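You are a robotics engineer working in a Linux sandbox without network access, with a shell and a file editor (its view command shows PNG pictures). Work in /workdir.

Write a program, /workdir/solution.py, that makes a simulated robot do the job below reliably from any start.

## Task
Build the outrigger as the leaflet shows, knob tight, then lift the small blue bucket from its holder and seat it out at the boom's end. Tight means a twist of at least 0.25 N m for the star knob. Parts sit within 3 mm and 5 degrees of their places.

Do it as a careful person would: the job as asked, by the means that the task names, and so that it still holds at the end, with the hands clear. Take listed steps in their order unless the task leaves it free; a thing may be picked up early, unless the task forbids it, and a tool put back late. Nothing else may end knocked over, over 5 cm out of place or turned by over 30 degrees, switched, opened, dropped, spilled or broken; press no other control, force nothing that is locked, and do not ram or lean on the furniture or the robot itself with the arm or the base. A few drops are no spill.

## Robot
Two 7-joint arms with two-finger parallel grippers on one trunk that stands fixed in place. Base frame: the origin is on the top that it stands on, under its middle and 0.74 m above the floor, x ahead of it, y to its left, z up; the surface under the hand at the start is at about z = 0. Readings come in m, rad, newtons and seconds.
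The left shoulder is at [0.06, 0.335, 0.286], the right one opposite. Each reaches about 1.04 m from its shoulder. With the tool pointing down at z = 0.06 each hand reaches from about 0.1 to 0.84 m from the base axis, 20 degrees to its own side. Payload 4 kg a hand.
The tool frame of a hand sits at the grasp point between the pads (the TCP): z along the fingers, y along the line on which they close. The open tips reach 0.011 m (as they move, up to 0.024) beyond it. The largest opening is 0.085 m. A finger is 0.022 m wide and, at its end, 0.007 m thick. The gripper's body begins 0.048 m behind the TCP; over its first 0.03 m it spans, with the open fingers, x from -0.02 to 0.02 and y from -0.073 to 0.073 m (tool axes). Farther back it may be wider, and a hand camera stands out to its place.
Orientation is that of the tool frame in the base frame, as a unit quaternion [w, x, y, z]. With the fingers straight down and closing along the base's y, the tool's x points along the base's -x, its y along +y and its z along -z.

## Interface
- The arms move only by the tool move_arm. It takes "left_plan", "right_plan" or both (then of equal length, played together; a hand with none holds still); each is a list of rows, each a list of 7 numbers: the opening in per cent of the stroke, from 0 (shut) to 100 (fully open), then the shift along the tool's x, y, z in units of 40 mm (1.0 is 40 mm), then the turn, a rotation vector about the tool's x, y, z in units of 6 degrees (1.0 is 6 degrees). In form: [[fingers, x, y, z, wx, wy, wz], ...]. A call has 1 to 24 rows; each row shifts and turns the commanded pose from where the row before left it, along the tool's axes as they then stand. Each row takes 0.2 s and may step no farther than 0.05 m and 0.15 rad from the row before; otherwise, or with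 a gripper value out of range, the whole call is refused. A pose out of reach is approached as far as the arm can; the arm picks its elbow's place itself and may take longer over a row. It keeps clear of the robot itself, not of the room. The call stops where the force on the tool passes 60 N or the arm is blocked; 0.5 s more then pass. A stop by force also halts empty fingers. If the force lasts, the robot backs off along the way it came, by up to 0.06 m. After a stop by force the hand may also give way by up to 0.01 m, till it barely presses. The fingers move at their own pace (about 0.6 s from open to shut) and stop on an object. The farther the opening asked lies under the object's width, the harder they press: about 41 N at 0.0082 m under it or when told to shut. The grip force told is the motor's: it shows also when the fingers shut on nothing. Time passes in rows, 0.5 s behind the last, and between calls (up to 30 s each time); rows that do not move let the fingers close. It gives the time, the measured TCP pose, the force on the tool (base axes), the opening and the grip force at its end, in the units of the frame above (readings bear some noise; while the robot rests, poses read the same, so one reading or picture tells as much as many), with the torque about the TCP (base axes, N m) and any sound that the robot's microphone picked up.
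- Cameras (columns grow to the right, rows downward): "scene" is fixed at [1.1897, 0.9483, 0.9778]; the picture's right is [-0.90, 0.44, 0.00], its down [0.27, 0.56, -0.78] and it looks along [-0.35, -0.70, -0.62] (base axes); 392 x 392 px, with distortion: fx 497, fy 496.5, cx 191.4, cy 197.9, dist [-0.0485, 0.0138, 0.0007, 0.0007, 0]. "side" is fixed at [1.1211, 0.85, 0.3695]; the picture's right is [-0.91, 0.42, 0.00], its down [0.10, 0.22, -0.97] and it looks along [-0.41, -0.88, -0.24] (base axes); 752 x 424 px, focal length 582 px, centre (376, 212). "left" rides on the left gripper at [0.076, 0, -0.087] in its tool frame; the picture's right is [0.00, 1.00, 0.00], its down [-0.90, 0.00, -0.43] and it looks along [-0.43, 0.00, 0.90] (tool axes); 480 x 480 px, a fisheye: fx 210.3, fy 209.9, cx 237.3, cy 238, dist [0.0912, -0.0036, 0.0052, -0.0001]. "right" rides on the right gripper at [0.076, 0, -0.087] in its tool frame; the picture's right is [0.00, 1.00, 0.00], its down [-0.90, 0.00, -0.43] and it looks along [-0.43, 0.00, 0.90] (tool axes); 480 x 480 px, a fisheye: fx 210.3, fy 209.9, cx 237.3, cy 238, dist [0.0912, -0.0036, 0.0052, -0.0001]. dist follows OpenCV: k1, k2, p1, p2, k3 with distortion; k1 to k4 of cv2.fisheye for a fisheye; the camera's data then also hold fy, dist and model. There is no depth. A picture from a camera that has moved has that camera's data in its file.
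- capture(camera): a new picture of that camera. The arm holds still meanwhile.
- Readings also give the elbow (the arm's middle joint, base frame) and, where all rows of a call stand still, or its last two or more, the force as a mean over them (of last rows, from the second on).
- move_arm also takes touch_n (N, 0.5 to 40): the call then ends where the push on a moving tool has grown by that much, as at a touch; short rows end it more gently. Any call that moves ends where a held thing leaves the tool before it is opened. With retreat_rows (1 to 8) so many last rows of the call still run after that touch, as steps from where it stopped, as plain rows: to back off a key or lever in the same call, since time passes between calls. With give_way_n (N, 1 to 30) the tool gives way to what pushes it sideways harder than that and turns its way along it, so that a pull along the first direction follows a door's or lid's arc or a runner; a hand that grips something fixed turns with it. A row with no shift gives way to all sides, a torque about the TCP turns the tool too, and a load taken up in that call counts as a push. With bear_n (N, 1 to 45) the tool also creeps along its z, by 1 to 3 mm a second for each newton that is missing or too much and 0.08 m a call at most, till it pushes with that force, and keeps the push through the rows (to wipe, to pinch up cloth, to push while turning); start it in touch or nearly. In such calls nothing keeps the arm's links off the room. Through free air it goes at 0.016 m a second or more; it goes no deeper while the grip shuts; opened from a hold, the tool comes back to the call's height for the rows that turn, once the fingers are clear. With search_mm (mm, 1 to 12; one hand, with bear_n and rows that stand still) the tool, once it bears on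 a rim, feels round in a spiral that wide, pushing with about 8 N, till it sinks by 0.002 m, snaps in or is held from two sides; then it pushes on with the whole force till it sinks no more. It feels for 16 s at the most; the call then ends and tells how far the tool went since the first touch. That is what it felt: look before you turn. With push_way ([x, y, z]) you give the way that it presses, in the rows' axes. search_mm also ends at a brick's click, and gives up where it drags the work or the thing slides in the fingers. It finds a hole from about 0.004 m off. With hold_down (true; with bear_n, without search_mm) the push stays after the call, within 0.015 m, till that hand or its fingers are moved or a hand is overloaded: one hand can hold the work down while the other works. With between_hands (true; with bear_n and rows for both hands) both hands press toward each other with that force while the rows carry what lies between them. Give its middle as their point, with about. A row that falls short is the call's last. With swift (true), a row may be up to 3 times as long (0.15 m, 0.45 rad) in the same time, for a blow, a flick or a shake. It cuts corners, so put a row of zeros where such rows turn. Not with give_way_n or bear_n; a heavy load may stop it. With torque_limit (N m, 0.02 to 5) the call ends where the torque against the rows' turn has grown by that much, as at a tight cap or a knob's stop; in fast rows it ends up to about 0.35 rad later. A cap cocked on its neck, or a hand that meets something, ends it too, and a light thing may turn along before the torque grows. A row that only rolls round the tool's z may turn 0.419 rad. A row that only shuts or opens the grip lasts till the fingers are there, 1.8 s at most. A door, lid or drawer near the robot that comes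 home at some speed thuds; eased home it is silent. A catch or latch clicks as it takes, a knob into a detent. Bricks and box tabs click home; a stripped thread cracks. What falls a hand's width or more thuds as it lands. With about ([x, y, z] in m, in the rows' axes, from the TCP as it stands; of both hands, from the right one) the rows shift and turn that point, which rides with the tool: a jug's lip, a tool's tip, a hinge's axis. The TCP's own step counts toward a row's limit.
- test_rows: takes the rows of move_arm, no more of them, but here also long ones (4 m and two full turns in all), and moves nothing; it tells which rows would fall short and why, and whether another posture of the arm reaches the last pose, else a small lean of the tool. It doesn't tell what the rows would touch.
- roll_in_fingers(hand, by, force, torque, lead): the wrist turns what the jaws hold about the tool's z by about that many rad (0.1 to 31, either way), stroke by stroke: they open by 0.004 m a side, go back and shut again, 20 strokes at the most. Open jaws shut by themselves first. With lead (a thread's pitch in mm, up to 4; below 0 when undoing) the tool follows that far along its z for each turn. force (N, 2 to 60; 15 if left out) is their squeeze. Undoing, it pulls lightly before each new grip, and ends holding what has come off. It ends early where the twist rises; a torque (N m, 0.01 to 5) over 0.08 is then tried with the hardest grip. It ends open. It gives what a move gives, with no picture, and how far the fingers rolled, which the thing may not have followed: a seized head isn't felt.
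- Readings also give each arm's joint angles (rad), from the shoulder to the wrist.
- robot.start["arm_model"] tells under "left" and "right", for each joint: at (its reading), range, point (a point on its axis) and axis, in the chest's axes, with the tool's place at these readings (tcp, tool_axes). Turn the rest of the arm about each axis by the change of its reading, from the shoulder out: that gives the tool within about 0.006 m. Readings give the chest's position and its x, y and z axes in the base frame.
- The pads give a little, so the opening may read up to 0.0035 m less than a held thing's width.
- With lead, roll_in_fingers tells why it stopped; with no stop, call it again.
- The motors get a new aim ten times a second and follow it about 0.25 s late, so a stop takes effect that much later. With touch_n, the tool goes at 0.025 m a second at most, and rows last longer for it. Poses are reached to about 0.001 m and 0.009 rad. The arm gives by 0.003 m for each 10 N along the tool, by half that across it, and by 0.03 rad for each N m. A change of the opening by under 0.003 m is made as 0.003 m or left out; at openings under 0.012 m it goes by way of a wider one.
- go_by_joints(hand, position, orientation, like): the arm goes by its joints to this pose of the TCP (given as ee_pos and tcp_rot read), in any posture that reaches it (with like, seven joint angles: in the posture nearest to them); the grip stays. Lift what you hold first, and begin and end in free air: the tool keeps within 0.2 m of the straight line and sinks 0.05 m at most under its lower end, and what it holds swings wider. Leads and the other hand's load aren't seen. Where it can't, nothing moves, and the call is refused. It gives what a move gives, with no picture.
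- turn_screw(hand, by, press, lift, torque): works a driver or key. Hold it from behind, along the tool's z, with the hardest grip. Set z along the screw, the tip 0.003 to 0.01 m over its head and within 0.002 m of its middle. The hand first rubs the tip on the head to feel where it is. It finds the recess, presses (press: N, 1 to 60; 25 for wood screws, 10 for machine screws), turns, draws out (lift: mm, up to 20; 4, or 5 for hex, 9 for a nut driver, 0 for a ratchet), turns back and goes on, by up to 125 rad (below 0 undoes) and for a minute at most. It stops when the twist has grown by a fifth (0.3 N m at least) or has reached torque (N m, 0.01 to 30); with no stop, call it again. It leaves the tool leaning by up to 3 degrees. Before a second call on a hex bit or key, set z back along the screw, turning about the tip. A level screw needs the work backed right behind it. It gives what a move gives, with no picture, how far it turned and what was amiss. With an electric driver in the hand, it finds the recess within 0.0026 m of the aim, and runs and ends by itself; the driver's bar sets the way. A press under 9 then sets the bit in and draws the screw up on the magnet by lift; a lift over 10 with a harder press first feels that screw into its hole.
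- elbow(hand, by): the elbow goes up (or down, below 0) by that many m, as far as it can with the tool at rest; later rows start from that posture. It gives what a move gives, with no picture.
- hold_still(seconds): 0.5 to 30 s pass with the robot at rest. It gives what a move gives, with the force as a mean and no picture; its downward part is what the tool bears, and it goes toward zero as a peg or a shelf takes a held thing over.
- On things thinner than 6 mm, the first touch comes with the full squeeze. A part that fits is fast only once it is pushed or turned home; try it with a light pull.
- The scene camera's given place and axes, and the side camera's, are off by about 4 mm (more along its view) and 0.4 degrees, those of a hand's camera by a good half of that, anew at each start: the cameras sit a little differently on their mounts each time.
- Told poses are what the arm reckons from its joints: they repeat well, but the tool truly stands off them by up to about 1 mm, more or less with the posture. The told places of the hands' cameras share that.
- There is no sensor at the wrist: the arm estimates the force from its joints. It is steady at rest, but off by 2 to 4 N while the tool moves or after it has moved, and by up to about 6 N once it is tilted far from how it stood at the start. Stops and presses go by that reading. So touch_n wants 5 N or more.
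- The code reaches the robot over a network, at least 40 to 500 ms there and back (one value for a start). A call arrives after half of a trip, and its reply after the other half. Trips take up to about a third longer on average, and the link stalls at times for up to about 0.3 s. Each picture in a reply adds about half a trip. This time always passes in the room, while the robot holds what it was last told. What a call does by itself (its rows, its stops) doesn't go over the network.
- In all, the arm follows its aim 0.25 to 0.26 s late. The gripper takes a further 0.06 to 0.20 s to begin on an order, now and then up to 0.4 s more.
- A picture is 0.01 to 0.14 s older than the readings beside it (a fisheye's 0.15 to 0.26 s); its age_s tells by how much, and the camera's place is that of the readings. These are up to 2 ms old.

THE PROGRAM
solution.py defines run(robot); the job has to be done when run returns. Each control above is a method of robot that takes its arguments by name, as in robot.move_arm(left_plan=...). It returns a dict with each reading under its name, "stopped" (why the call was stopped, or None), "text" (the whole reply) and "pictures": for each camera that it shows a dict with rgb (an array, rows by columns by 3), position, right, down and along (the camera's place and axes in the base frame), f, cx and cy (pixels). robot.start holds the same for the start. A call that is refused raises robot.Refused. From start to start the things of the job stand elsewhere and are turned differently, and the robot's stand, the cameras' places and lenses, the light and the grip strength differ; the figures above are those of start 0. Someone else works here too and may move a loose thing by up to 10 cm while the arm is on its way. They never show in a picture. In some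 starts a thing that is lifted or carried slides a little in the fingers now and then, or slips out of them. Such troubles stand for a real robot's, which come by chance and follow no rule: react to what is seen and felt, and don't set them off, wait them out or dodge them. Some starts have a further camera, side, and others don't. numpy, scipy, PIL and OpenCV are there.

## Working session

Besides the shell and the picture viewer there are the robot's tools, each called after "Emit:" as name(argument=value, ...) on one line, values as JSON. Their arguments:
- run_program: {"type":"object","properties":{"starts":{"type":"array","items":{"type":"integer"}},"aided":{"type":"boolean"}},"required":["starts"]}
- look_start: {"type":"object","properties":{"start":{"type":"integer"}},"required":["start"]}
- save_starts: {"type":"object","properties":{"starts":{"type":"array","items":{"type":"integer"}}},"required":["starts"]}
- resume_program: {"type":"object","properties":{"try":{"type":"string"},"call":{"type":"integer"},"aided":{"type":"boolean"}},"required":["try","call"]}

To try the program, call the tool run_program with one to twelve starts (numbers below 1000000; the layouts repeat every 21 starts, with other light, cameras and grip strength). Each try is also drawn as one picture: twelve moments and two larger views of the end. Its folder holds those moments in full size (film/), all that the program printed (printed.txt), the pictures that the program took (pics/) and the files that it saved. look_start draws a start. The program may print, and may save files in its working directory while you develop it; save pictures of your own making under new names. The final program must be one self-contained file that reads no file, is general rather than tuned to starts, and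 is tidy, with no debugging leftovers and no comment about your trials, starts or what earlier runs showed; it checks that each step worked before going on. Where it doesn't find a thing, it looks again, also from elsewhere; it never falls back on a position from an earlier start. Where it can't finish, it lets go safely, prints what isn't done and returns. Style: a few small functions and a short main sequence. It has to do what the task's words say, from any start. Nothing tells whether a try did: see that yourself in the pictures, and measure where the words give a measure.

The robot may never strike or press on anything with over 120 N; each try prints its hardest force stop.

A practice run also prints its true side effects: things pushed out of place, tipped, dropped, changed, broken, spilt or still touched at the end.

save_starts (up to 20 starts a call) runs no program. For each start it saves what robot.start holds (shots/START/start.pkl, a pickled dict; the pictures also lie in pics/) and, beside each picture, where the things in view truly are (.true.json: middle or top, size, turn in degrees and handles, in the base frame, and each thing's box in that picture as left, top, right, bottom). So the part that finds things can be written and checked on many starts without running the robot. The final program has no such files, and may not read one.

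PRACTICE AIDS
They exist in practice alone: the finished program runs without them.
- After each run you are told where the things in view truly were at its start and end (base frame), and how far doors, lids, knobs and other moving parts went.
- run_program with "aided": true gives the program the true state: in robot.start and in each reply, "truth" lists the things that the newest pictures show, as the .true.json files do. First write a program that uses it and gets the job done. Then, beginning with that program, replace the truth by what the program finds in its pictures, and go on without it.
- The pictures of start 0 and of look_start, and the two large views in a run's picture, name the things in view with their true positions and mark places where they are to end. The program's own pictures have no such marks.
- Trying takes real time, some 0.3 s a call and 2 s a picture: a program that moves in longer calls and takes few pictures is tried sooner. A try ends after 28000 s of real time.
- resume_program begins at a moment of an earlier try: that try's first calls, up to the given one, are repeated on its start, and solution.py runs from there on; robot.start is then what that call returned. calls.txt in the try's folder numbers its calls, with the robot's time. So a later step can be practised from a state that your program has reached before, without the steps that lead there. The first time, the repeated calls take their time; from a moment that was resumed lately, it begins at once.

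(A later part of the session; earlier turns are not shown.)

View /workdir/v/a.png

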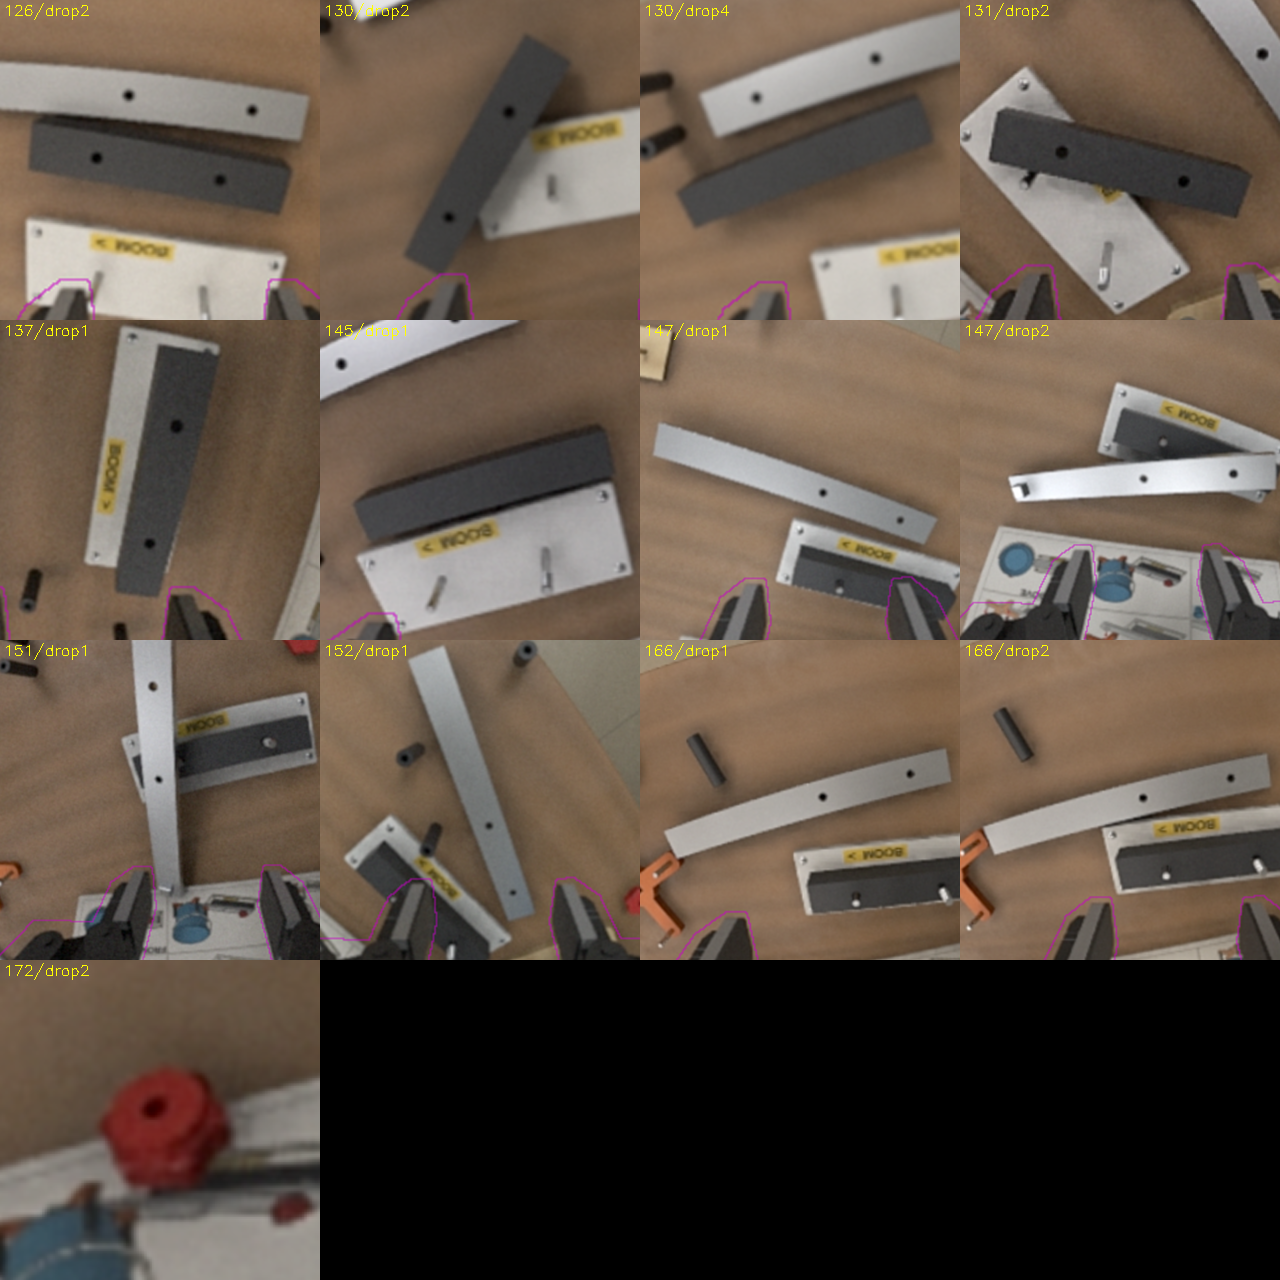

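```bash
cd /workdir && wc -l src/*.py && cat src/a_geom.py src/b_shapes.py src/c_view.py
```

```text
   68 src/a_geom.py
  147 src/b_shapes.py
  128 src/c_view.py
  118 src/d_find.py
  133 src/e_arm.py
  156 src/f_plan.py
  130 src/g_bench.py
  280 src/h_job.py
 1160 total
import collections
import contextlib
import copy
import functools
import itertools

import cv2
import numpy as np
from scipy.spatial.transform import Rotation

UP = np.array([0.0, 0.0, 1.0])
inv = np.linalg.inv


class Trouble(Exception):
    """A step did not go as it should."""


# ---------------------------------------------------------------- poses

def frame(x=0.0, y=0.0, z=0.0, yaw=0.0, pitch=0.0, roll=0.0):
    """A 4x4 pose from a place (m) and turns about z, y and x (degrees)."""
    pose = np.eye(4)
    pose[:3, :3] = Rotation.from_euler("ZYX", [yaw, pitch, roll], degrees=True).as_matrix()
    pose[:3, 3] = x, y, z
    return pose


def nudge(step):
    """A 4x4 pose from a shift and a rotation vector."""
    pose = np.eye(4)
    pose[:3, :3] = Rotation.from_rotvec(step[3:]).as_matrix()
    pose[:3, 3] = step[:3]
    return pose


def difference(a, b):
    """The shift and rotation vector that lead from pose a to pose b, in a's axes."""
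    step = inv(a) @ b
    return np.r_[step[:3, 3], Rotation.from_matrix(step[:3, :3]).as_rotvec()]


def apply(pose, points):
    """The points moved by a pose, or by each of a stack of poses."""
    return points @ np.swapaxes(pose[..., :3, :3], -1, -2) + (pose[:, None, :3, 3] if pose.ndim > 2 else pose[:3, 3])


def raised(pose, height):
    return frame(z=height) @ pose


def length(vectors):
    return np.linalg.norm(vectors, axis=-1)


def unit(vectors):
    return vectors / (length(vectors)[..., None] + 1e-12)


def apart(a, b):
    return length(a[..., :3, 3] - b[..., :3, 3])


def turns(count):
    return [frame(yaw=360 * k / count) for k in range(count)]


DOWN = frame(roll=180)
# ---------------------------------------------------------------- shapes

def polygon(corners, z, step=0.003):
    """Points all round a polygon at height z."""
    corners = np.array(corners, float)[:, :2]
    sides = [np.linspace(a, b, max(1, round(length(b - a) / step)), endpoint=False)
             for a, b in zip(corners, np.roll(corners, -1, 0)) if length(b - a) > 1e-6]
    return np.insert(np.vstack(sides), 2, z, axis=1)


def circle(x, y, radius, z, count=24):
    angle = np.arange(count) * 2 * np.pi / count
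    return np.c_[x + radius * np.cos(angle), y + radius * np.sin(angle), np.full(count, z)]


def block(x, y, long, wide, foot, top, radius=0.0):
    """An upright box with rounded corners: its middle, the half sizes of its core, and the radius."""
    return np.array([x, y, (foot + top) / 2, long / 2 - radius, wide / 2 - radius, (top - foot) / 2, radius])


def post(x, y, radius, foot, top):
    return block(x, y, 2 * radius, 2 * radius, foot, top, radius)


def rims(solid, margin=0.0, step=0.003):
    """Points round the top and round the foot of a block."""
    x, y, z, a, b, c, radius = solid
    arcs = [circle(x + u * a, y + v * b, radius + margin, 0)[np.arange(6 * k, 6 * k + 7) % 24]
            for k, (u, v) in enumerate([(1, 1), (-1, 1), (-1, -1), (1, -1)])]
    return polygon(np.vstack(arcs), z + c, step), polygon(np.vstack(arcs), z - c, step)


def gaps(points, solids):
    """How far points (their last axis but one runs over the solids) lie from blocks."""
    x, y, z = np.moveaxis(np.maximum(abs(points - solids[:, :3]) - solids[:, 3:6], 0), -1, 0)
    return np.hypot(np.maximum(np.hypot(x, y) - solids[:, 6], 0), z)


def segments(loop):
    return np.stack([loop, np.roll(loop, -1, 0)], 1)


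def silhouette(top, bottom, eye):
    """The outline of a solid with these two rims, as short segments."""
    facing = (np.cross(bottom - top, np.roll(top, -1, 0) - top) * (eye - top)).sum(1) > 0
    above, below = eye[2] > top[0, 2], eye[2] < bottom[0, 2]
    lines = [segments(top)[facing != above][:, ::1 if above else -1],
             segments(bottom)[facing != below][:, ::-1 if below else 1]]
    for k in np.flatnonzero(facing != np.roll(facing, 1)):
        side = segments(np.linspace(top[k], bottom[k], int(length(top[k] - bottom[k]) / 0.003) + 2))[:-1]
        lines.append(side if facing[k] else side[:, ::-1])
    return np.vstack(lines)


class Shape:
    """A rigid thing: the blocks that it fills, and the edges that show in pictures.

    Each edge is a flat loop or a pair of rims, with a tint: the mix of red, green, blue and redness
    that is larger inside it than outside (all zero: any change of colour counts)."""

    def __init__(self, solids, edges=()):
        self.solids, self.edges = np.array(solids), edges
        self.hulls = [np.vstack(rims(solid, step=0.012)) for solid in solids]
        self.skin = np.unique(np.vstack(self.hulls).round(3), axis=0)
        self.radius = length(self.skin[:, :2]).max()

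    def outline(self, eye):
        lines = [silhouette(*edge, eye) if isinstance(edge, tuple) else segments(edge)[:len(edge) * (eye[2] > edge[0, 2])]
                 for edge, _ in self.edges]
        return np.vstack(lines), np.repeat([tint for _, tint in self.edges], [len(line) for line in lines], 0)


ANY, DARK, PALE = (0, 0, 0, 0), (-0.7, -0.5, -0.3, 0), (0, 0.4, 0.9, 0)
RED, ORANGE, YELLOW, BLUE = (0, 0, 0, 100), (1.2, -1.2, 0, 0), (0.5, 0.5, -1, 0), (-0.8, 0, 0.8, 0)
PLATE, LABEL = block(0, 0, 0.219, 0.083, 0, 0.012), block(0.02, -0.0305, 0.07, 0.0155, 0, 0.012)
RISER, BOOM = block(0, 0, 0.19, 0.036, 0, 0.032), block(0, 0, 0.31, 0.034, 0, 0.012)
STRIP, SLEEVE = block(0, 0, 0.2, 0.05, 0, 0.01), post(0, 0, 0.0079, 0, 0.058)
CROSS = [block(0, 0, 0.17, 0.024, 0, 0.014, 0.008), block(0, 0, 0.024, 0.17, 0, 0.014, 0.008), post(0, 0, 0.0275, 0, 0.014)]
PINS = circle(0, 0, 0.0742, 0.014, 4)
# The bucket's hanging handle is the first half of this ring, a point for each degree.
HANDLE = apply(frame(z=0.12, yaw=3, roll=25), circle(0, 0, 1, 0, 360) * (0.086, -0.094, 0))


def make_shapes():
    """The things on the table, each with its origin in the middle of its underside."""
    lobes = circle(0, 0, 0.0173 + 0.0029 * abs(np.cos(np.arange(48) * np.pi / 8)) ** 3, 0.017, 48)
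    arm = np.array([(24.7, -12, 0), (77, -12, 0), (82.7, -9.7, 0), (85, -4, 0), (85, 4, 0), (82.7, 9.7, 0), (77, 12, 0),
                    (24.7, 12, 0), (19.5, 19.5, 0)]) / 1000
    cross = np.vstack([apply(turn, arm) for turn in turns(4)])
    sheet = apply(frame(y=-0.0965, roll=60), polygon([(-0.21, 0), (0.21, 0), (0.21, 0.304), (-0.21, 0.304)], 0, 0.01))
    return {
        "plate": Shape([PLATE, post(-0.045, 0, 0.004, 0, 0.079), post(0.045, 0, 0.004, 0, 0.0595)],
                       [(rims(PLATE)[0], PALE), (rims(LABEL)[0], YELLOW)]),
        "riser": Shape([RISER], [(rims(RISER), DARK)] + [(circle(x, 0, 0.0045, 0.032), DARK) for x in (-0.045, 0.045)]),
        "boom": Shape([BOOM, block(0.135, 0, 0.016, 0.016, 0.012, 0.025)],
                      [(rims(BOOM)[0], ANY)] + [(circle(x, 0, 0.0045, 0.012), DARK) for x in (-0.115, -0.025)]),
        "knob": Shape([post(0, 0, 0.02, 0, 0.018)],
                      [((lobes, lobes - 0.012 * UP), RED), (circle(0, 0, 0.004, 0.018), DARK)]),
        "cross": Shape(CROSS + [post(x, y, 0.003, 0.014, 0.048) for x, y, _ in PINS],
                       [((polygon(cross, 0.014), polygon(cross, 0)), ORANGE), (rims(block(0, 0, 0.0166, 0.0166, 0, 0.014))[0], DARK)]),
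        "sleeve": Shape([SLEEVE], [(rims(SLEEVE), DARK), (circle(0, 0, 0.0036, 0.058), DARK)]),
        "bucket": Shape([post(0, 0, 0.064, 0, 0.05), post(0, 0, 0.071, 0.05, 0.095), post(0, 0, 0.08, 0.095, 0.136)]
                        + [post(x, y, 0.007, z - 0.006, z + 0.006) for x, y, z in HANDLE[:181:18]],
                        [((circle(0, 0, 0.079, 0.135, 96), circle(0, 0, 0.079, 0.131, 96)), BLUE)]),
        "holder": Shape([block(0, 0, 0.17, 0.17, 0, 0.014), post(0, 0, 0.07, 0, 0.059)]
                        + [post(x, y, 0.008, 0, 0.059) for radius in (0.078, 0.093) for x, y, _ in circle(0, 0, radius, 0, 8)[1::2]]),
        "strip": Shape([STRIP, block(0, 0, 0.16, 0.008, 0, 0.026)], [(rims(STRIP)[0], PALE)]),
        "leaflet": Shape([block(0, z / 3.5, 0.42, 0.193 - z / 1.75, z, z + 0.0265) for z in np.arange(10) * 0.0265], [(sheet, PALE)]),
        "lying sleeve": Shape([block(0, 0, 0.058, 0.0158, 0, 0.0158)]),
    }


SHAPES = make_shapes()

# Straight edges of the open gripper's outline in its own camera (tool frame, mm; one half).
JAW_EDGES = np.array([
    [11.0, -47.34, 7.73, 11.0, -41.44, 7.41], [8.67, -42.6, 11.21, -8.23, -42.6, 11.37],
    [-11.0, -42.6, 6.38, -11.0, -42.6, -21.16], [6.86, -55.95, -22.36, 6.96, -55.79, -2.42],
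    [12.31, -69.54, -69.72, 12.02, -73.42, -41.86], [16.68, -30.34, -47.59, 16.6, -20.63, -58.92],
    [17.21, -28.14, -68.35, 17.19, -37.51, -57.35], [-11.43, -58.44, -64.63, -11.37, -61.61, -39.83],
    [10.5, -12.24, -48.26, 10.26, -6.99, -48.22], [8.05, -37.36, -73.95, 8.19, -31.24, -65.58]]) / 1000
CAMERA_MOUNT = frame(0.0757, 0, -0.0867, pitch=-25.48) @ frame(yaw=90)


class Jaws:
    def outline(self, eye):
        half = np.vstack([segments(np.linspace(edge[3:], edge[:3], 9))[:-1] for edge in JAW_EDGES])
        lines = np.vstack([half, half[:, ::-1] * (1, -1, 1)])
        return lines, np.tile(DARK, (len(lines), 1))


def tip_reach(width):
    """How far the finger tips stand out beyond the TCP at this opening."""
    return np.sqrt(0.057 ** 2 - (width / 2 - 0.0056) ** 2) - 0.0325


@functools.cache
def gripper_pieces(width):
    """Points on the edges of the gripper's convex pieces at this opening, in the tool frame."""
    y, z = width / 2, tip_reach(width)
    sections = [(0.011, [(y, z), (y + 0.007, z), (y + 0.0135, z - 0.014), (y + 0.0135, z - 0.04), (y, z - 0.038)]),
                (0.0175, [(y, z - 0.049), (y + 0.006, z - 0.043), (y + 0.014, z - 0.049), (0.02, -0.085), (0.005, -0.085)]),
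                (0.0125, [(y + 0.008, z - 0.04), (y + 0.035, z - 0.042), (0.064 + y / 4, -0.075), (0.03, -0.1)]),
                (0.02, [(0, -0.06), (0.016, -0.06), (0.045, -0.08), (0.045, -0.1), (0, -0.1)]),
                (0.011, [(0, -0.048), (0.0125, -0.048), (0.0125, -0.08), (0, -0.08)])]
    return [np.vstack([np.roll(polygon(corners, x, 0.009), 1, 1) for x in (-half, 0, half)]) * (1, side, 1)
            for half, corners in sections for side in (-1, 1)]
# ---------------------------------------------------------------- pictures

# Colours as logarithms of green, red / green and blue / green, each less that of the table top.
TONES = [("table", 0, 0, 0), ("table", -0.55, 0.02, -0.02), ("table", 0.1, -0.08, 0.1), ("floor", 0, -0.17, 0.03),
         ("dark", -0.4, -0.25, 0.27), ("dark", -1.2, -0.1, 0.13), ("pale", 0.4, -0.25, 0.27), ("pale", 0.8, -0.22, 0.2),
         ("red", -0.7, 0.8, 0.18), ("red", -0.2, 0.4, 0.2), ("orange", 0.1, 0.38, -0.33), ("orange", -0.5, 0.5, -0.4),
         ("blue", 0, -0.8, 0.57), ("yellow", 0.55, -0.1, -0.55), ("wood", 0.52, -0.1, 0)]


def table_tone(tones):
    """The table top's tone: the reddest of the browns that are common in a picture."""
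    browns = tones[(abs(tones - (4.5, 0.26, -0.3)) < (1.0, 0.17, 0.22)).all(1)]
    if len(browns) < 100:
        return np.array([4.5, 0.27, -0.3])
    tone = np.median(browns[browns[:, 1] >= np.percentile(browns[:, 1], 85)], 0)
    for _ in range(6):
        tone = np.average(browns, 0, np.exp(-length((browns - tone) / (0.6, 0.04, 0.06)) ** 2))
    return tone


def sample(image, pixels, how=cv2.INTER_LINEAR):
    return cv2.remap(image, (pixels if pixels.ndim > 2 else pixels[None]).astype(np.float32), None, how)


class View:
    """A picture with the pose of its camera and a mask of what is not hidden in it."""

    def __init__(self, picture, pose=None):
        self.picture, self.pose, self.labels = picture, pose, None
        self.rgb = cv2.GaussianBlur(picture["rgb"].astype(np.float32), (0, 0), 0.6)
        if pose is None:
            self.pose = np.eye(4)
            self.pose[:3] = np.array([picture[key] for key in ("right", "down", "along", "position")]).T
        rows, columns = np.indices(self.rgb.shape[:2])
        lens = 258 if picture.get("model") == "fisheye" else np.inf
        self.clear = np.float32(np.hypot(columns - picture["cx"], rows - picture["cy"]) < lens)

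    def pixels(self, points):
        picture = self.picture
        x, y, z = np.moveaxis(apply(inv(self.pose), points), -1, 0)
        off = np.hypot(x, y) + 1e-9
        angle = np.arctan2(off, z)
        k = picture.get("dist", np.zeros(4))
        if picture.get("model") == "fisheye":
            radius = angle * np.polyval([*k[::-1], 1], np.minimum(angle, 1.5) ** 2)
        else:
            slope = np.tan(np.minimum(angle, 0.9))
            radius = slope * np.polyval([k[1], k[0], 1], slope ** 2)
        return np.stack([picture["f"] * x / off * radius + picture["cx"] - 0.5,
                         picture.get("fy", picture["f"]) * y / off * radius + picture["cy"] - 0.5], -1)

    def behind(self, hulls):
        """A copy in which convex bodies, given by points on their edges, are masked."""
        view = copy.copy(self)
        view.clear = self.clear.copy()
        for points in hulls:
            hull = cv2.convexHull(self.pixels(points).round().astype(np.int32))
            cv2.fillConvexPoly(view.clear, hull, 0)
            cv2.polylines(view.clear, [hull], True, 0, 2)
        return view

    def shows(self, colours):
        """An image that is 1 where the picture has one of these colours and -1 elsewhere."""
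        if self.labels is None:
            red, green, blue = np.moveaxis(np.log(self.rgb + 2), -1, 0)
            tones = np.dstack([green, red - green, blue - green])
            tones -= table_tone(tones[self.clear > 0][::7])
            self.labels = np.argmin([((tones - np.float32(tone[1:])) ** 2) @ np.float32([0.09, 1, 1]) for tone in TONES], 0)
        return np.float32([1 if tone[0] in colours else -1 for tone in TONES])[self.labels]


def edge_offsets(view, where, outward, tint, reach):
    """How many pixels outward of each point the picture's edge lies, and how clear it is (0 to 1)."""
    steps = np.arange(-reach - 1, reach + 1.1, 0.25)
    line = where[:, None] + steps[:, None] * outward[:, None]
    across = outward[:, None, ::-1] * (1, -1)
    rgb = abs(sum(sample(view.rgb, line + k * across, cv2.INTER_CUBIC) for k in (-1, 0, 1)) / 3)
    tinted = (np.dstack([rgb, np.log((rgb[..., 0] + 10) / (rgb[..., 1] + 10))]) * tint[:, None]).sum(2)
    light = rgb ** 2 / (2 * rgb.mean(1, keepdims=True) + 1)
    strength = np.where(tint.any(1)[:, None], tinted[:, :-4] - tinted[:, 4:], length(light[:, :-4] - light[:, 4:]))
    before, here, after = strength[:, :-2], strength[:, 1:-1], strength[:, 2:]
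    peaks = np.where((here >= before) & (here > after), here, 0)
    best = np.arange(len(where)), np.argmax(np.minimum(peaks, 60) * np.exp(-(steps[3:-3] / reach) ** 2), 1)
    fine = 0.125 * (before - after)[best] / np.minimum((before - 2 * here + after)[best], -1e-3)
    return steps[3:-3][best[1]] + fine.clip(-0.25, 0.25), ((peaks[best] - 3) / 12).clip(0, 1)


def edge_rows(view, shape, pose, reach):
    """A row for each bit of a shape's outline in view: its offset, its clarity, its slopes by the pose."""
    lines, tint = shape.outline(apply(inv(pose), view.pose[:3, 3]))
    ends = view.pixels(apply(pose, lines))
    shown = sample(view.clear, ends.mean(1))[0] > 0.99
    if not shown.any():
        return np.zeros((0, 8))
    lines, tint, ends = lines[shown], tint[shown], ends[shown]
    where, outward = ends.mean(1), unit(ends[:, 1] - ends[:, 0])[:, ::-1] * (-1, 1)
    moved = [view.pixels(apply(pose @ nudge(1e-5 * axis), lines)).mean(1) for axis in np.eye(6)]
    return np.column_stack([*edge_offsets(view, where, outward, tint, reach), ((moved - where) * outward).sum(2).T / 1e-5])


def fit(views, shape, pose, spread, reaches=(6, 4, 2.5, 1.5)):
    """Lays a shape's edges on those of pictures, from a pose known to within spread (m, rad).

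    A seventh unknown takes up the part of a pixel by which blur swells or shrinks the whole outline.
    Gives the pose and the share of the outline in view that was found there."""
    step, spread = np.zeros(7), np.array([*spread, 0.4])
    for reach in reaches:
        rows = np.vstack([np.zeros((0, 8))] + [edge_rows(view, shape, pose @ nudge(step[:6]), reach) for view in views])
        if len(rows) < 15:
            return pose, 0.0
        offset, clarity, slopes, change = rows[:, 0] - step[6], rows[:, 1], np.c_[rows[:, 2:], np.ones(len(rows))], np.zeros(7)
        for tolerance in np.array([1, 0.5, 0.3, 0.2, 0.2]) * reach:
            weight = 4 * clarity / (1 + ((offset - slopes @ change) / tolerance) ** 2)
            change = np.linalg.solve(slopes.T @ (slopes * weight[:, None]) + np.diag(spread ** -2),
                                     slopes.T @ (weight * offset) - step / spread ** 2)
        step += change
    return pose @ nudge(step[:6]), np.mean((clarity > 0.1) & (abs(offset - slopes @ change) < 0.7))


def best_fit(views, shape, guesses, spread, **how):
    return max((fit(views, shape, guess, spread, **how) for guess in guesses), key=lambda found: found[1])


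def camera_mount(picture):
    """Where a hand's camera truly sits in the tool frame, from the open jaws in its picture."""
    guesses = [inv(CAMERA_MOUNT @ frame(z=z)) for z in (-0.004, 0, 0.004)]
    tool, share = best_fit([View(picture, np.eye(4))], Jaws(), guesses, [0.003] * 6, reaches=(9, 6, 4, 2.5, 1.5))
    return inv(tool) if share > 0.5 else CAMERA_MOUNT
```

```bash
cd /workdir && cat src/d_find.py src/e_arm.py
```

```text
# ---------------------------------------------------------------- finding things

CELL = 0.004
LYING = frame(-0.029, 0, 0.0079, pitch=90)
FLAT = (0.004, 0.004, 0.00005, 0.0002, 0.0002, 0.05)
# How things look from afar: their colours, the heights at which to slice them, the turns (degrees) to try.
LOOKS = {"plate": ("pale yellow", [0.0119], range(0, 180, 5)),
         "leaflet": ("pale", [0.001], range(0, 360, 4)),
         "bucket": ("blue", [0.1, 0.135], [0]),
         "strip": ("wood", [0.0099], range(0, 180, 5)),
         "cross": ("orange red", [0.01], range(0, 90, 6)),
         "knob": ("red", [0.012], [0]),
         "boom": ("pale dark", [0.01], range(0, 180, 3)),
         "riser": ("dark", [0.01, 0.028], range(0, 180, 5)),
         "sleeve": ("dark", [0.015, 0.03, 0.05], [0]),
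         "lying sleeve": ("dark", [0.008], range(0, 180, 12))}

# What colours leave open: which way round a thing lies, how the knob's lobes stand, whether the bucket is in its holder.
GUESSES = {"plate": turns(2), "boom": turns(2), "knob": turns(18)[:3], "bucket": [frame(z=0.014), frame()]}
# Coloured spots that tell how a thing is turned: the plate's label; the handle, its hinges and the wall beside them.
MARKS = {"plate": [("yellow", rims(LABEL, -0.004)[0])],
         "bucket": [("pale", HANDLE[:181:3]), ("pale", HANDLE[[-1, 181]]), ("blue", HANDLE[[-4, 184]])]}


class Thing:
    def __init__(self, name, pose, shape=None):
        self.name, self.pose, self.shape, self.seated = name, pose, shape or SHAPES[name], False

    def hulls(self):
        return [apply(self.pose, hull) for hull in self.shape.hulls]

    def lies(self):
        return abs(self.pose[2, 2]) < 0.5

    def covers(self, point, margin=0.0):
        """Whether a point lies over or under the thing."""
        local = apply(inv(self.pose), point)
        return gaps(np.c_[np.tile(local[:2], (len(self.shape.solids), 1)), self.shape.solids[:, 2]], self.shape.solids).min() <= margin

    def refit(self, views, spread=None, guesses=(np.eye(4),), **how):
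        """Corrects the pose by the nearest pictures; gives the share of the outline that was found."""
        if spread is None:
            spread = np.take(FLAT, (2, 1, 0, 5, 4, 3)) if self.lies() else FLAT
        nearest = sorted(views, key=lambda view: apart(view.pose, self.pose))[:3]
        self.pose, share = best_fit(nearest, self.shape, [self.pose @ guess for guess in guesses], spread, **how)
        return share


def grid(centre, span):
    steps = CELL * np.arange(-round(span / CELL), round(span / CELL) + 1)
    return np.stack(np.meshgrid(centre[0] + steps, centre[1] + steps, [0.0], indexing="ij"), -1)[:, :, 0]


def evidence(views, points, colours):
    """From 1 to -1: whether the pictures show these colours at the points. Near pictures count more."""
    total, weights = 0, 1e4
    for view in views:
        pixels = view.pixels(points)
        weight = sample(view.clear, pixels) * (view.picture["f"] / length(points - view.pose[:3, 3])) ** 2
        total, weights = total + weight * sample(view.shows(colours), pixels), weights + weight
    return np.float32(total / weights)


@functools.cache
def stencil(shape, z, yaw):
    """Weights that are positive inside a slice of a shape and negative just round it."""
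    cells = apply(frame(z=z, yaw=-yaw), grid((0, 0), shape.radius + 0.02))
    gap = gaps(cells[:, :, None], shape.solids).min(2)
    inside, around = gap == 0, (gap > 0.004) & (gap < 0.016)
    return np.float32(inside / inside.sum() - around / around.sum()) / 2


def likely_places(views, name, centre, span):
    """The poses on the table where a thing's colours fit, the best first, each with a score up to 1."""
    colours, heights, yaws = LOOKS[name]
    cells = grid(centre, span)
    layers = [evidence(views, cells + z * UP, colours) for z in heights]
    scores = np.array([np.mean([cv2.filter2D(layer, -1, stencil(SHAPES[name], z, yaw), borderType=cv2.BORDER_CONSTANT)
                                for z, layer in zip(heights, layers)], 0) for yaw in yaws])
    best = scores.max(0)
    while best.max() > 0.2:
        cell = np.unravel_index(best.argmax(), best.shape)
        yield frame(*cells[cell], yaws[scores[:, cell[0], cell[1]].argmax()]), best[cell]
        best[length(cells - cells[cell]) < max(0.018, SHAPES[name].radius / 5)] = -1


def recognise(views, look, pose, known):
    """The thing that shows at a likely place, standing on whatever is there, and how well it fits."""
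    thing = Thing(look.split()[-1], pose @ LYING if look == "lying sleeve" else pose)
    if look == "leaflet":
        return thing, thing.refit(views, (0.02, 0.02, *FLAT[2:5], 0.1), turns(2), reaches=(16, 10, 6, 3, 2))
    floors = [other.shape.solids[0, 5] * 2 for other in known if other.name in ("plate", "strip") and other.covers(pose[:3, 3])]
    thing.pose = raised(thing.pose, max(floors, default=0))
    return thing, thing.refit(views, guesses=GUESSES.get(look, turns(1)))


def taken(point, things):
    """Whether a point lies in one of these things, the flat ones aside."""
    return any(gaps(apply(inv(thing.pose), point), thing.shape.solids).min() < 0.004
               for thing in things if thing.name not in ("plate", "strip", "holder"))


def candidates(views, name, centre, span, known):
    """(Score, thing) for all that looks like a thing of one kind round a centre, the best first."""
    found = []
    for look in [look for look in LOOKS if look.endswith(name)]:
        places = (place for place in likely_places(views, look, centre, span) if not taken(place[0][:3, 3], known))
        for pose, score in itertools.islice(places, {"leaflet": 16, "sleeve": 10}.get(look, 6)):
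            thing, share = recognise(views, look, pose, known)
            found.append((score * share, thing))
    return sorted(found, key=lambda pair: -pair[0])


def turn_to_marks(views, thing, count):
    """Turns a thing about its axis, in count steps, to where the pictures show its marks."""
    poses = thing.pose @ np.array(turns(count))
    scores = sum(evidence(views, apply(poses, points), colours).mean(1) for colours, points in MARKS[thing.name])
    thing.pose = poses[scores.argmax()]
# ---------------------------------------------------------------- arms

UPPER, FORE, HAND, REACH, STROKE = 0.421, 0.314, 0.3095, 0.722, 0.085
ROW = np.r_[[0.04] * 3, [np.radians(6)] * 3]


def stepped(waypoints, to_pose, pace=1.0):
    """Poses a row apart that lead through waypoints, starting and ending gently."""
    fine = np.vstack([np.linspace(a, b, 12) for a, b in zip(waypoints, waypoints[1:])])
    poses = [to_pose(point) for point in fine]
    steps = np.array([difference(a, b) for a, b in zip(poses, poses[1:])])
    way = np.r_[0, np.cumsum(np.maximum(length(steps[:, :3]) / 0.035, length(steps[:, 3:]) / 0.11) / pace + 1e-9)]
    speeds = np.minimum(np.arange(1, np.ceil(way[-1]) + 3), 3)
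    marks = np.cumsum(np.minimum(speeds, speeds[::-1]))
    return [to_pose(np.array([np.interp(mark, way, column) for column in fine.T])) for mark in marks * way[-1] / marks[-1]]


class Arm:
    """One arm: its readings, the pose that it was last told (aim), and what it holds."""

    def __init__(self, robot, side):
        self.robot, self.side, self.opening, self.load, self.shunned = robot, side, 100, None, []
        model = robot.start["arm_model"][side]
        self.shoulder = np.array([*model["point"][0][:2], robot.start["chest position"][2]])
        self.winding = np.sign(model["axis"][0][2])
        self.mount = camera_mount(robot.start["pictures"][side])
        self.read(robot.start)

    def read(self, reply):
        self.tool = self.aim = frame(*reply[self.side + "_ee_pos"])
        self.tool[:3, :3] = Rotation.from_quat(np.roll(reply[self.side + "_tcp_rot"], -1)).as_matrix()
        self.width, self.elbow, self.joints = (reply[f"{self.side}_{key}"] for key in ("gripper_width", "elbow", "joint angles"))
        self.stopped = reply["stopped"] or ""

    def play(self, poses, **how):
        """Moves through poses and comes to rest, unless the robot stops on the way."""
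        poses = poses + [poses[-1]] * 3
        for part in np.array_split(poses, -(-len(poses) // 24)):
            rows = [[self.opening, *(difference(a, b) / ROW).tolist()] for a, b in zip([self.aim, *part], part)]
            self.read(self.robot.move_arm(**{self.side + "_plan": rows}, **how))
            miss = difference(self.tool, part[-1])
            if self.stopped or "bear_n" in how:
                return
            if "touch_n" in how or length(miss[:3]) < 0.001 and length(miss[3:]) < 0.0045:
                self.aim = part[-1]
            elif length(miss[:3]) > 0.008 or length(miss[3:]) > 0.03:
                raise Trouble(f"the {self.side} arm fell short")

    def slide(self, target, pace=0.4, **how):
        """Moves straight to a pose."""
        start = self.aim
        self.play(stepped([np.zeros(6), difference(start, target)], lambda step: start @ nudge(step), pace), **how)

    def grip(self, opening):
        self.opening = opening
        self.play([self.aim])

    def posture(self, pose):
        """A pose as the wrist's bearing and distance from the shoulder, the height, and the tool's twist and lean."""
        x, y, _ = pose[:3, 3] - HAND * pose[:3, 2] - self.shoulder
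        bearing = np.degrees(np.arctan2(y, x))
        angles = Rotation.from_matrix((frame(yaw=-bearing) @ pose @ DOWN)[:3, :3]).as_euler("ZYX", degrees=True)
        return np.array([bearing, np.hypot(x, y), pose[2, 3], *angles])

    def posture_now(self):
        posture = self.posture(self.aim)
        posture[3] += 360 * round((self.winding * np.degrees(self.joints[6]) - posture[3]) / 360)
        return posture

    def pose(self, posture):
        bearing, radius, z, twist, pitch, roll = posture
        pose = frame(*self.shoulder, bearing) @ frame(radius, 0, 0, twist, pitch, roll) @ DOWN @ frame(z=HAND)
        pose[2, 3] = z
        return pose

    def above(self, pose, rise):
        """The pose raised, with the wrist drawn in as far as that needs."""
        posture = self.posture(raised(pose, rise))
        height = self.links(pose)[2][2] + rise - self.shoulder[2]
        posture[1] = min(posture[1], np.sqrt(max((REACH - 0.001) ** 2 - height ** 2, 0)))
        return self.pose(posture)

    def links(self, pose):
        """Shoulder, raised elbow and wrist for a pose of the tool."""
        wrist = pose[:3, 3] - HAND * pose[:3, 2]
        span, way = length(wrist - self.shoulder), unit(wrist - self.shoulder)
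        along = min((span ** 2 + UPPER ** 2 - FORE ** 2) / (2 * span), UPPER)
        return self.shoulder, self.shoulder + along * way + np.sqrt(UPPER ** 2 - along ** 2) * unit(UP - way * way[2]), wrist

    def reaches(self, pose):
        shoulder, elbow, wrist = self.links(pose)
        bend = unit(wrist - elbow) @ pose[:3, 2]
        return 0.28 < length(wrist - shoulder) < REACH and length((wrist - shoulder)[:2]) > 0.2 and bend > -0.35

    def strain(self, pose):
        """How awkward a pose is: stretched, folded, crowded, twisted, leaning, with a straight wrist, or tried in vain."""
        if pose[2, 2] > -0.3 or not self.reaches(pose):
            return np.inf
        bearing, _, _, twist, _, _ = self.posture(pose)
        if abs(twist) > 150 or not -100 < bearing * np.sign(self.shoulder[1]) < 150:
            return np.inf
        shoulder, elbow, wrist = self.links(pose)
        span, bend = length(wrist - shoulder), np.cross(unit(wrist - elbow), pose[:3, 2]) @ unit(np.cross(UP, wrist - shoulder))
        crowding = 0.21 - length((wrist - shoulder * (1, -1, 1))[:2])
        failures = sum(apart(pose, other) < 0.02 and length(difference(pose, other)[3:]) < 0.3 for other in self.shunned)
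        return (40 * max(span - 0.69, 0.35 - span, crowding, 0) + (twist / 150) ** 4 + 2 * (1 + pose[2, 2])
                + 8 * max(0.3 - bend, 0) + 0.6 * failures)

    def bulk(self, pose):
        """Balls (x, y, z, radius) that fill the arm's links, the hand's body and its camera."""
        shoulder, elbow, wrist = self.links(pose)
        links = np.vstack([np.linspace(shoulder, elbow, 8)[3:], np.linspace(elbow, wrist, 6)[1:]])
        hand = apply(pose, np.array([(0, 0, -z) for z in (0.125, 0.155, 0.185, 0.22, 0.26)] + [(0.072, 0, -0.1)]))
        return np.c_[np.vstack([links, hand]), [0.065] * 10 + [0.044] * 5 + [0.033]]

    def mirrored(self):
        """Whether the arm reaches backward over its shoulder, which leaves its first joint little room."""
        return abs(self.winding * np.degrees(self.joints[0]) - self.posture(self.tool)[0]) > 80

    def face_forward(self):
        bearing, _, _, twist, _, _ = self.winding * np.radians(self.posture_now())
        orientation = np.roll(Rotation.from_matrix(self.tool[:3, :3]).as_quat(), 1)
        self.read(self.robot.go_by_joints(hand=self.side, position=self.tool[:3, 3].tolist(), orientation=orientation.tolist(),
                                          like=[bearing, 0.4, 0, 1.4, 0, 1.3, twist]))

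    def raise_elbow(self):
        if self.elbow[2] < self.links(self.tool)[1][2] - 0.03:
            self.read(self.robot.elbow(hand=self.side, by=0.25))

    def look(self, picture=None):
        """What the hand's camera sees past the gripper."""
        picture = picture or self.robot.capture(camera=self.side)["pictures"][self.side]
        return View(picture, self.tool @ self.mount).behind([apply(self.tool, piece) for piece in gripper_pieces(self.width)])
```

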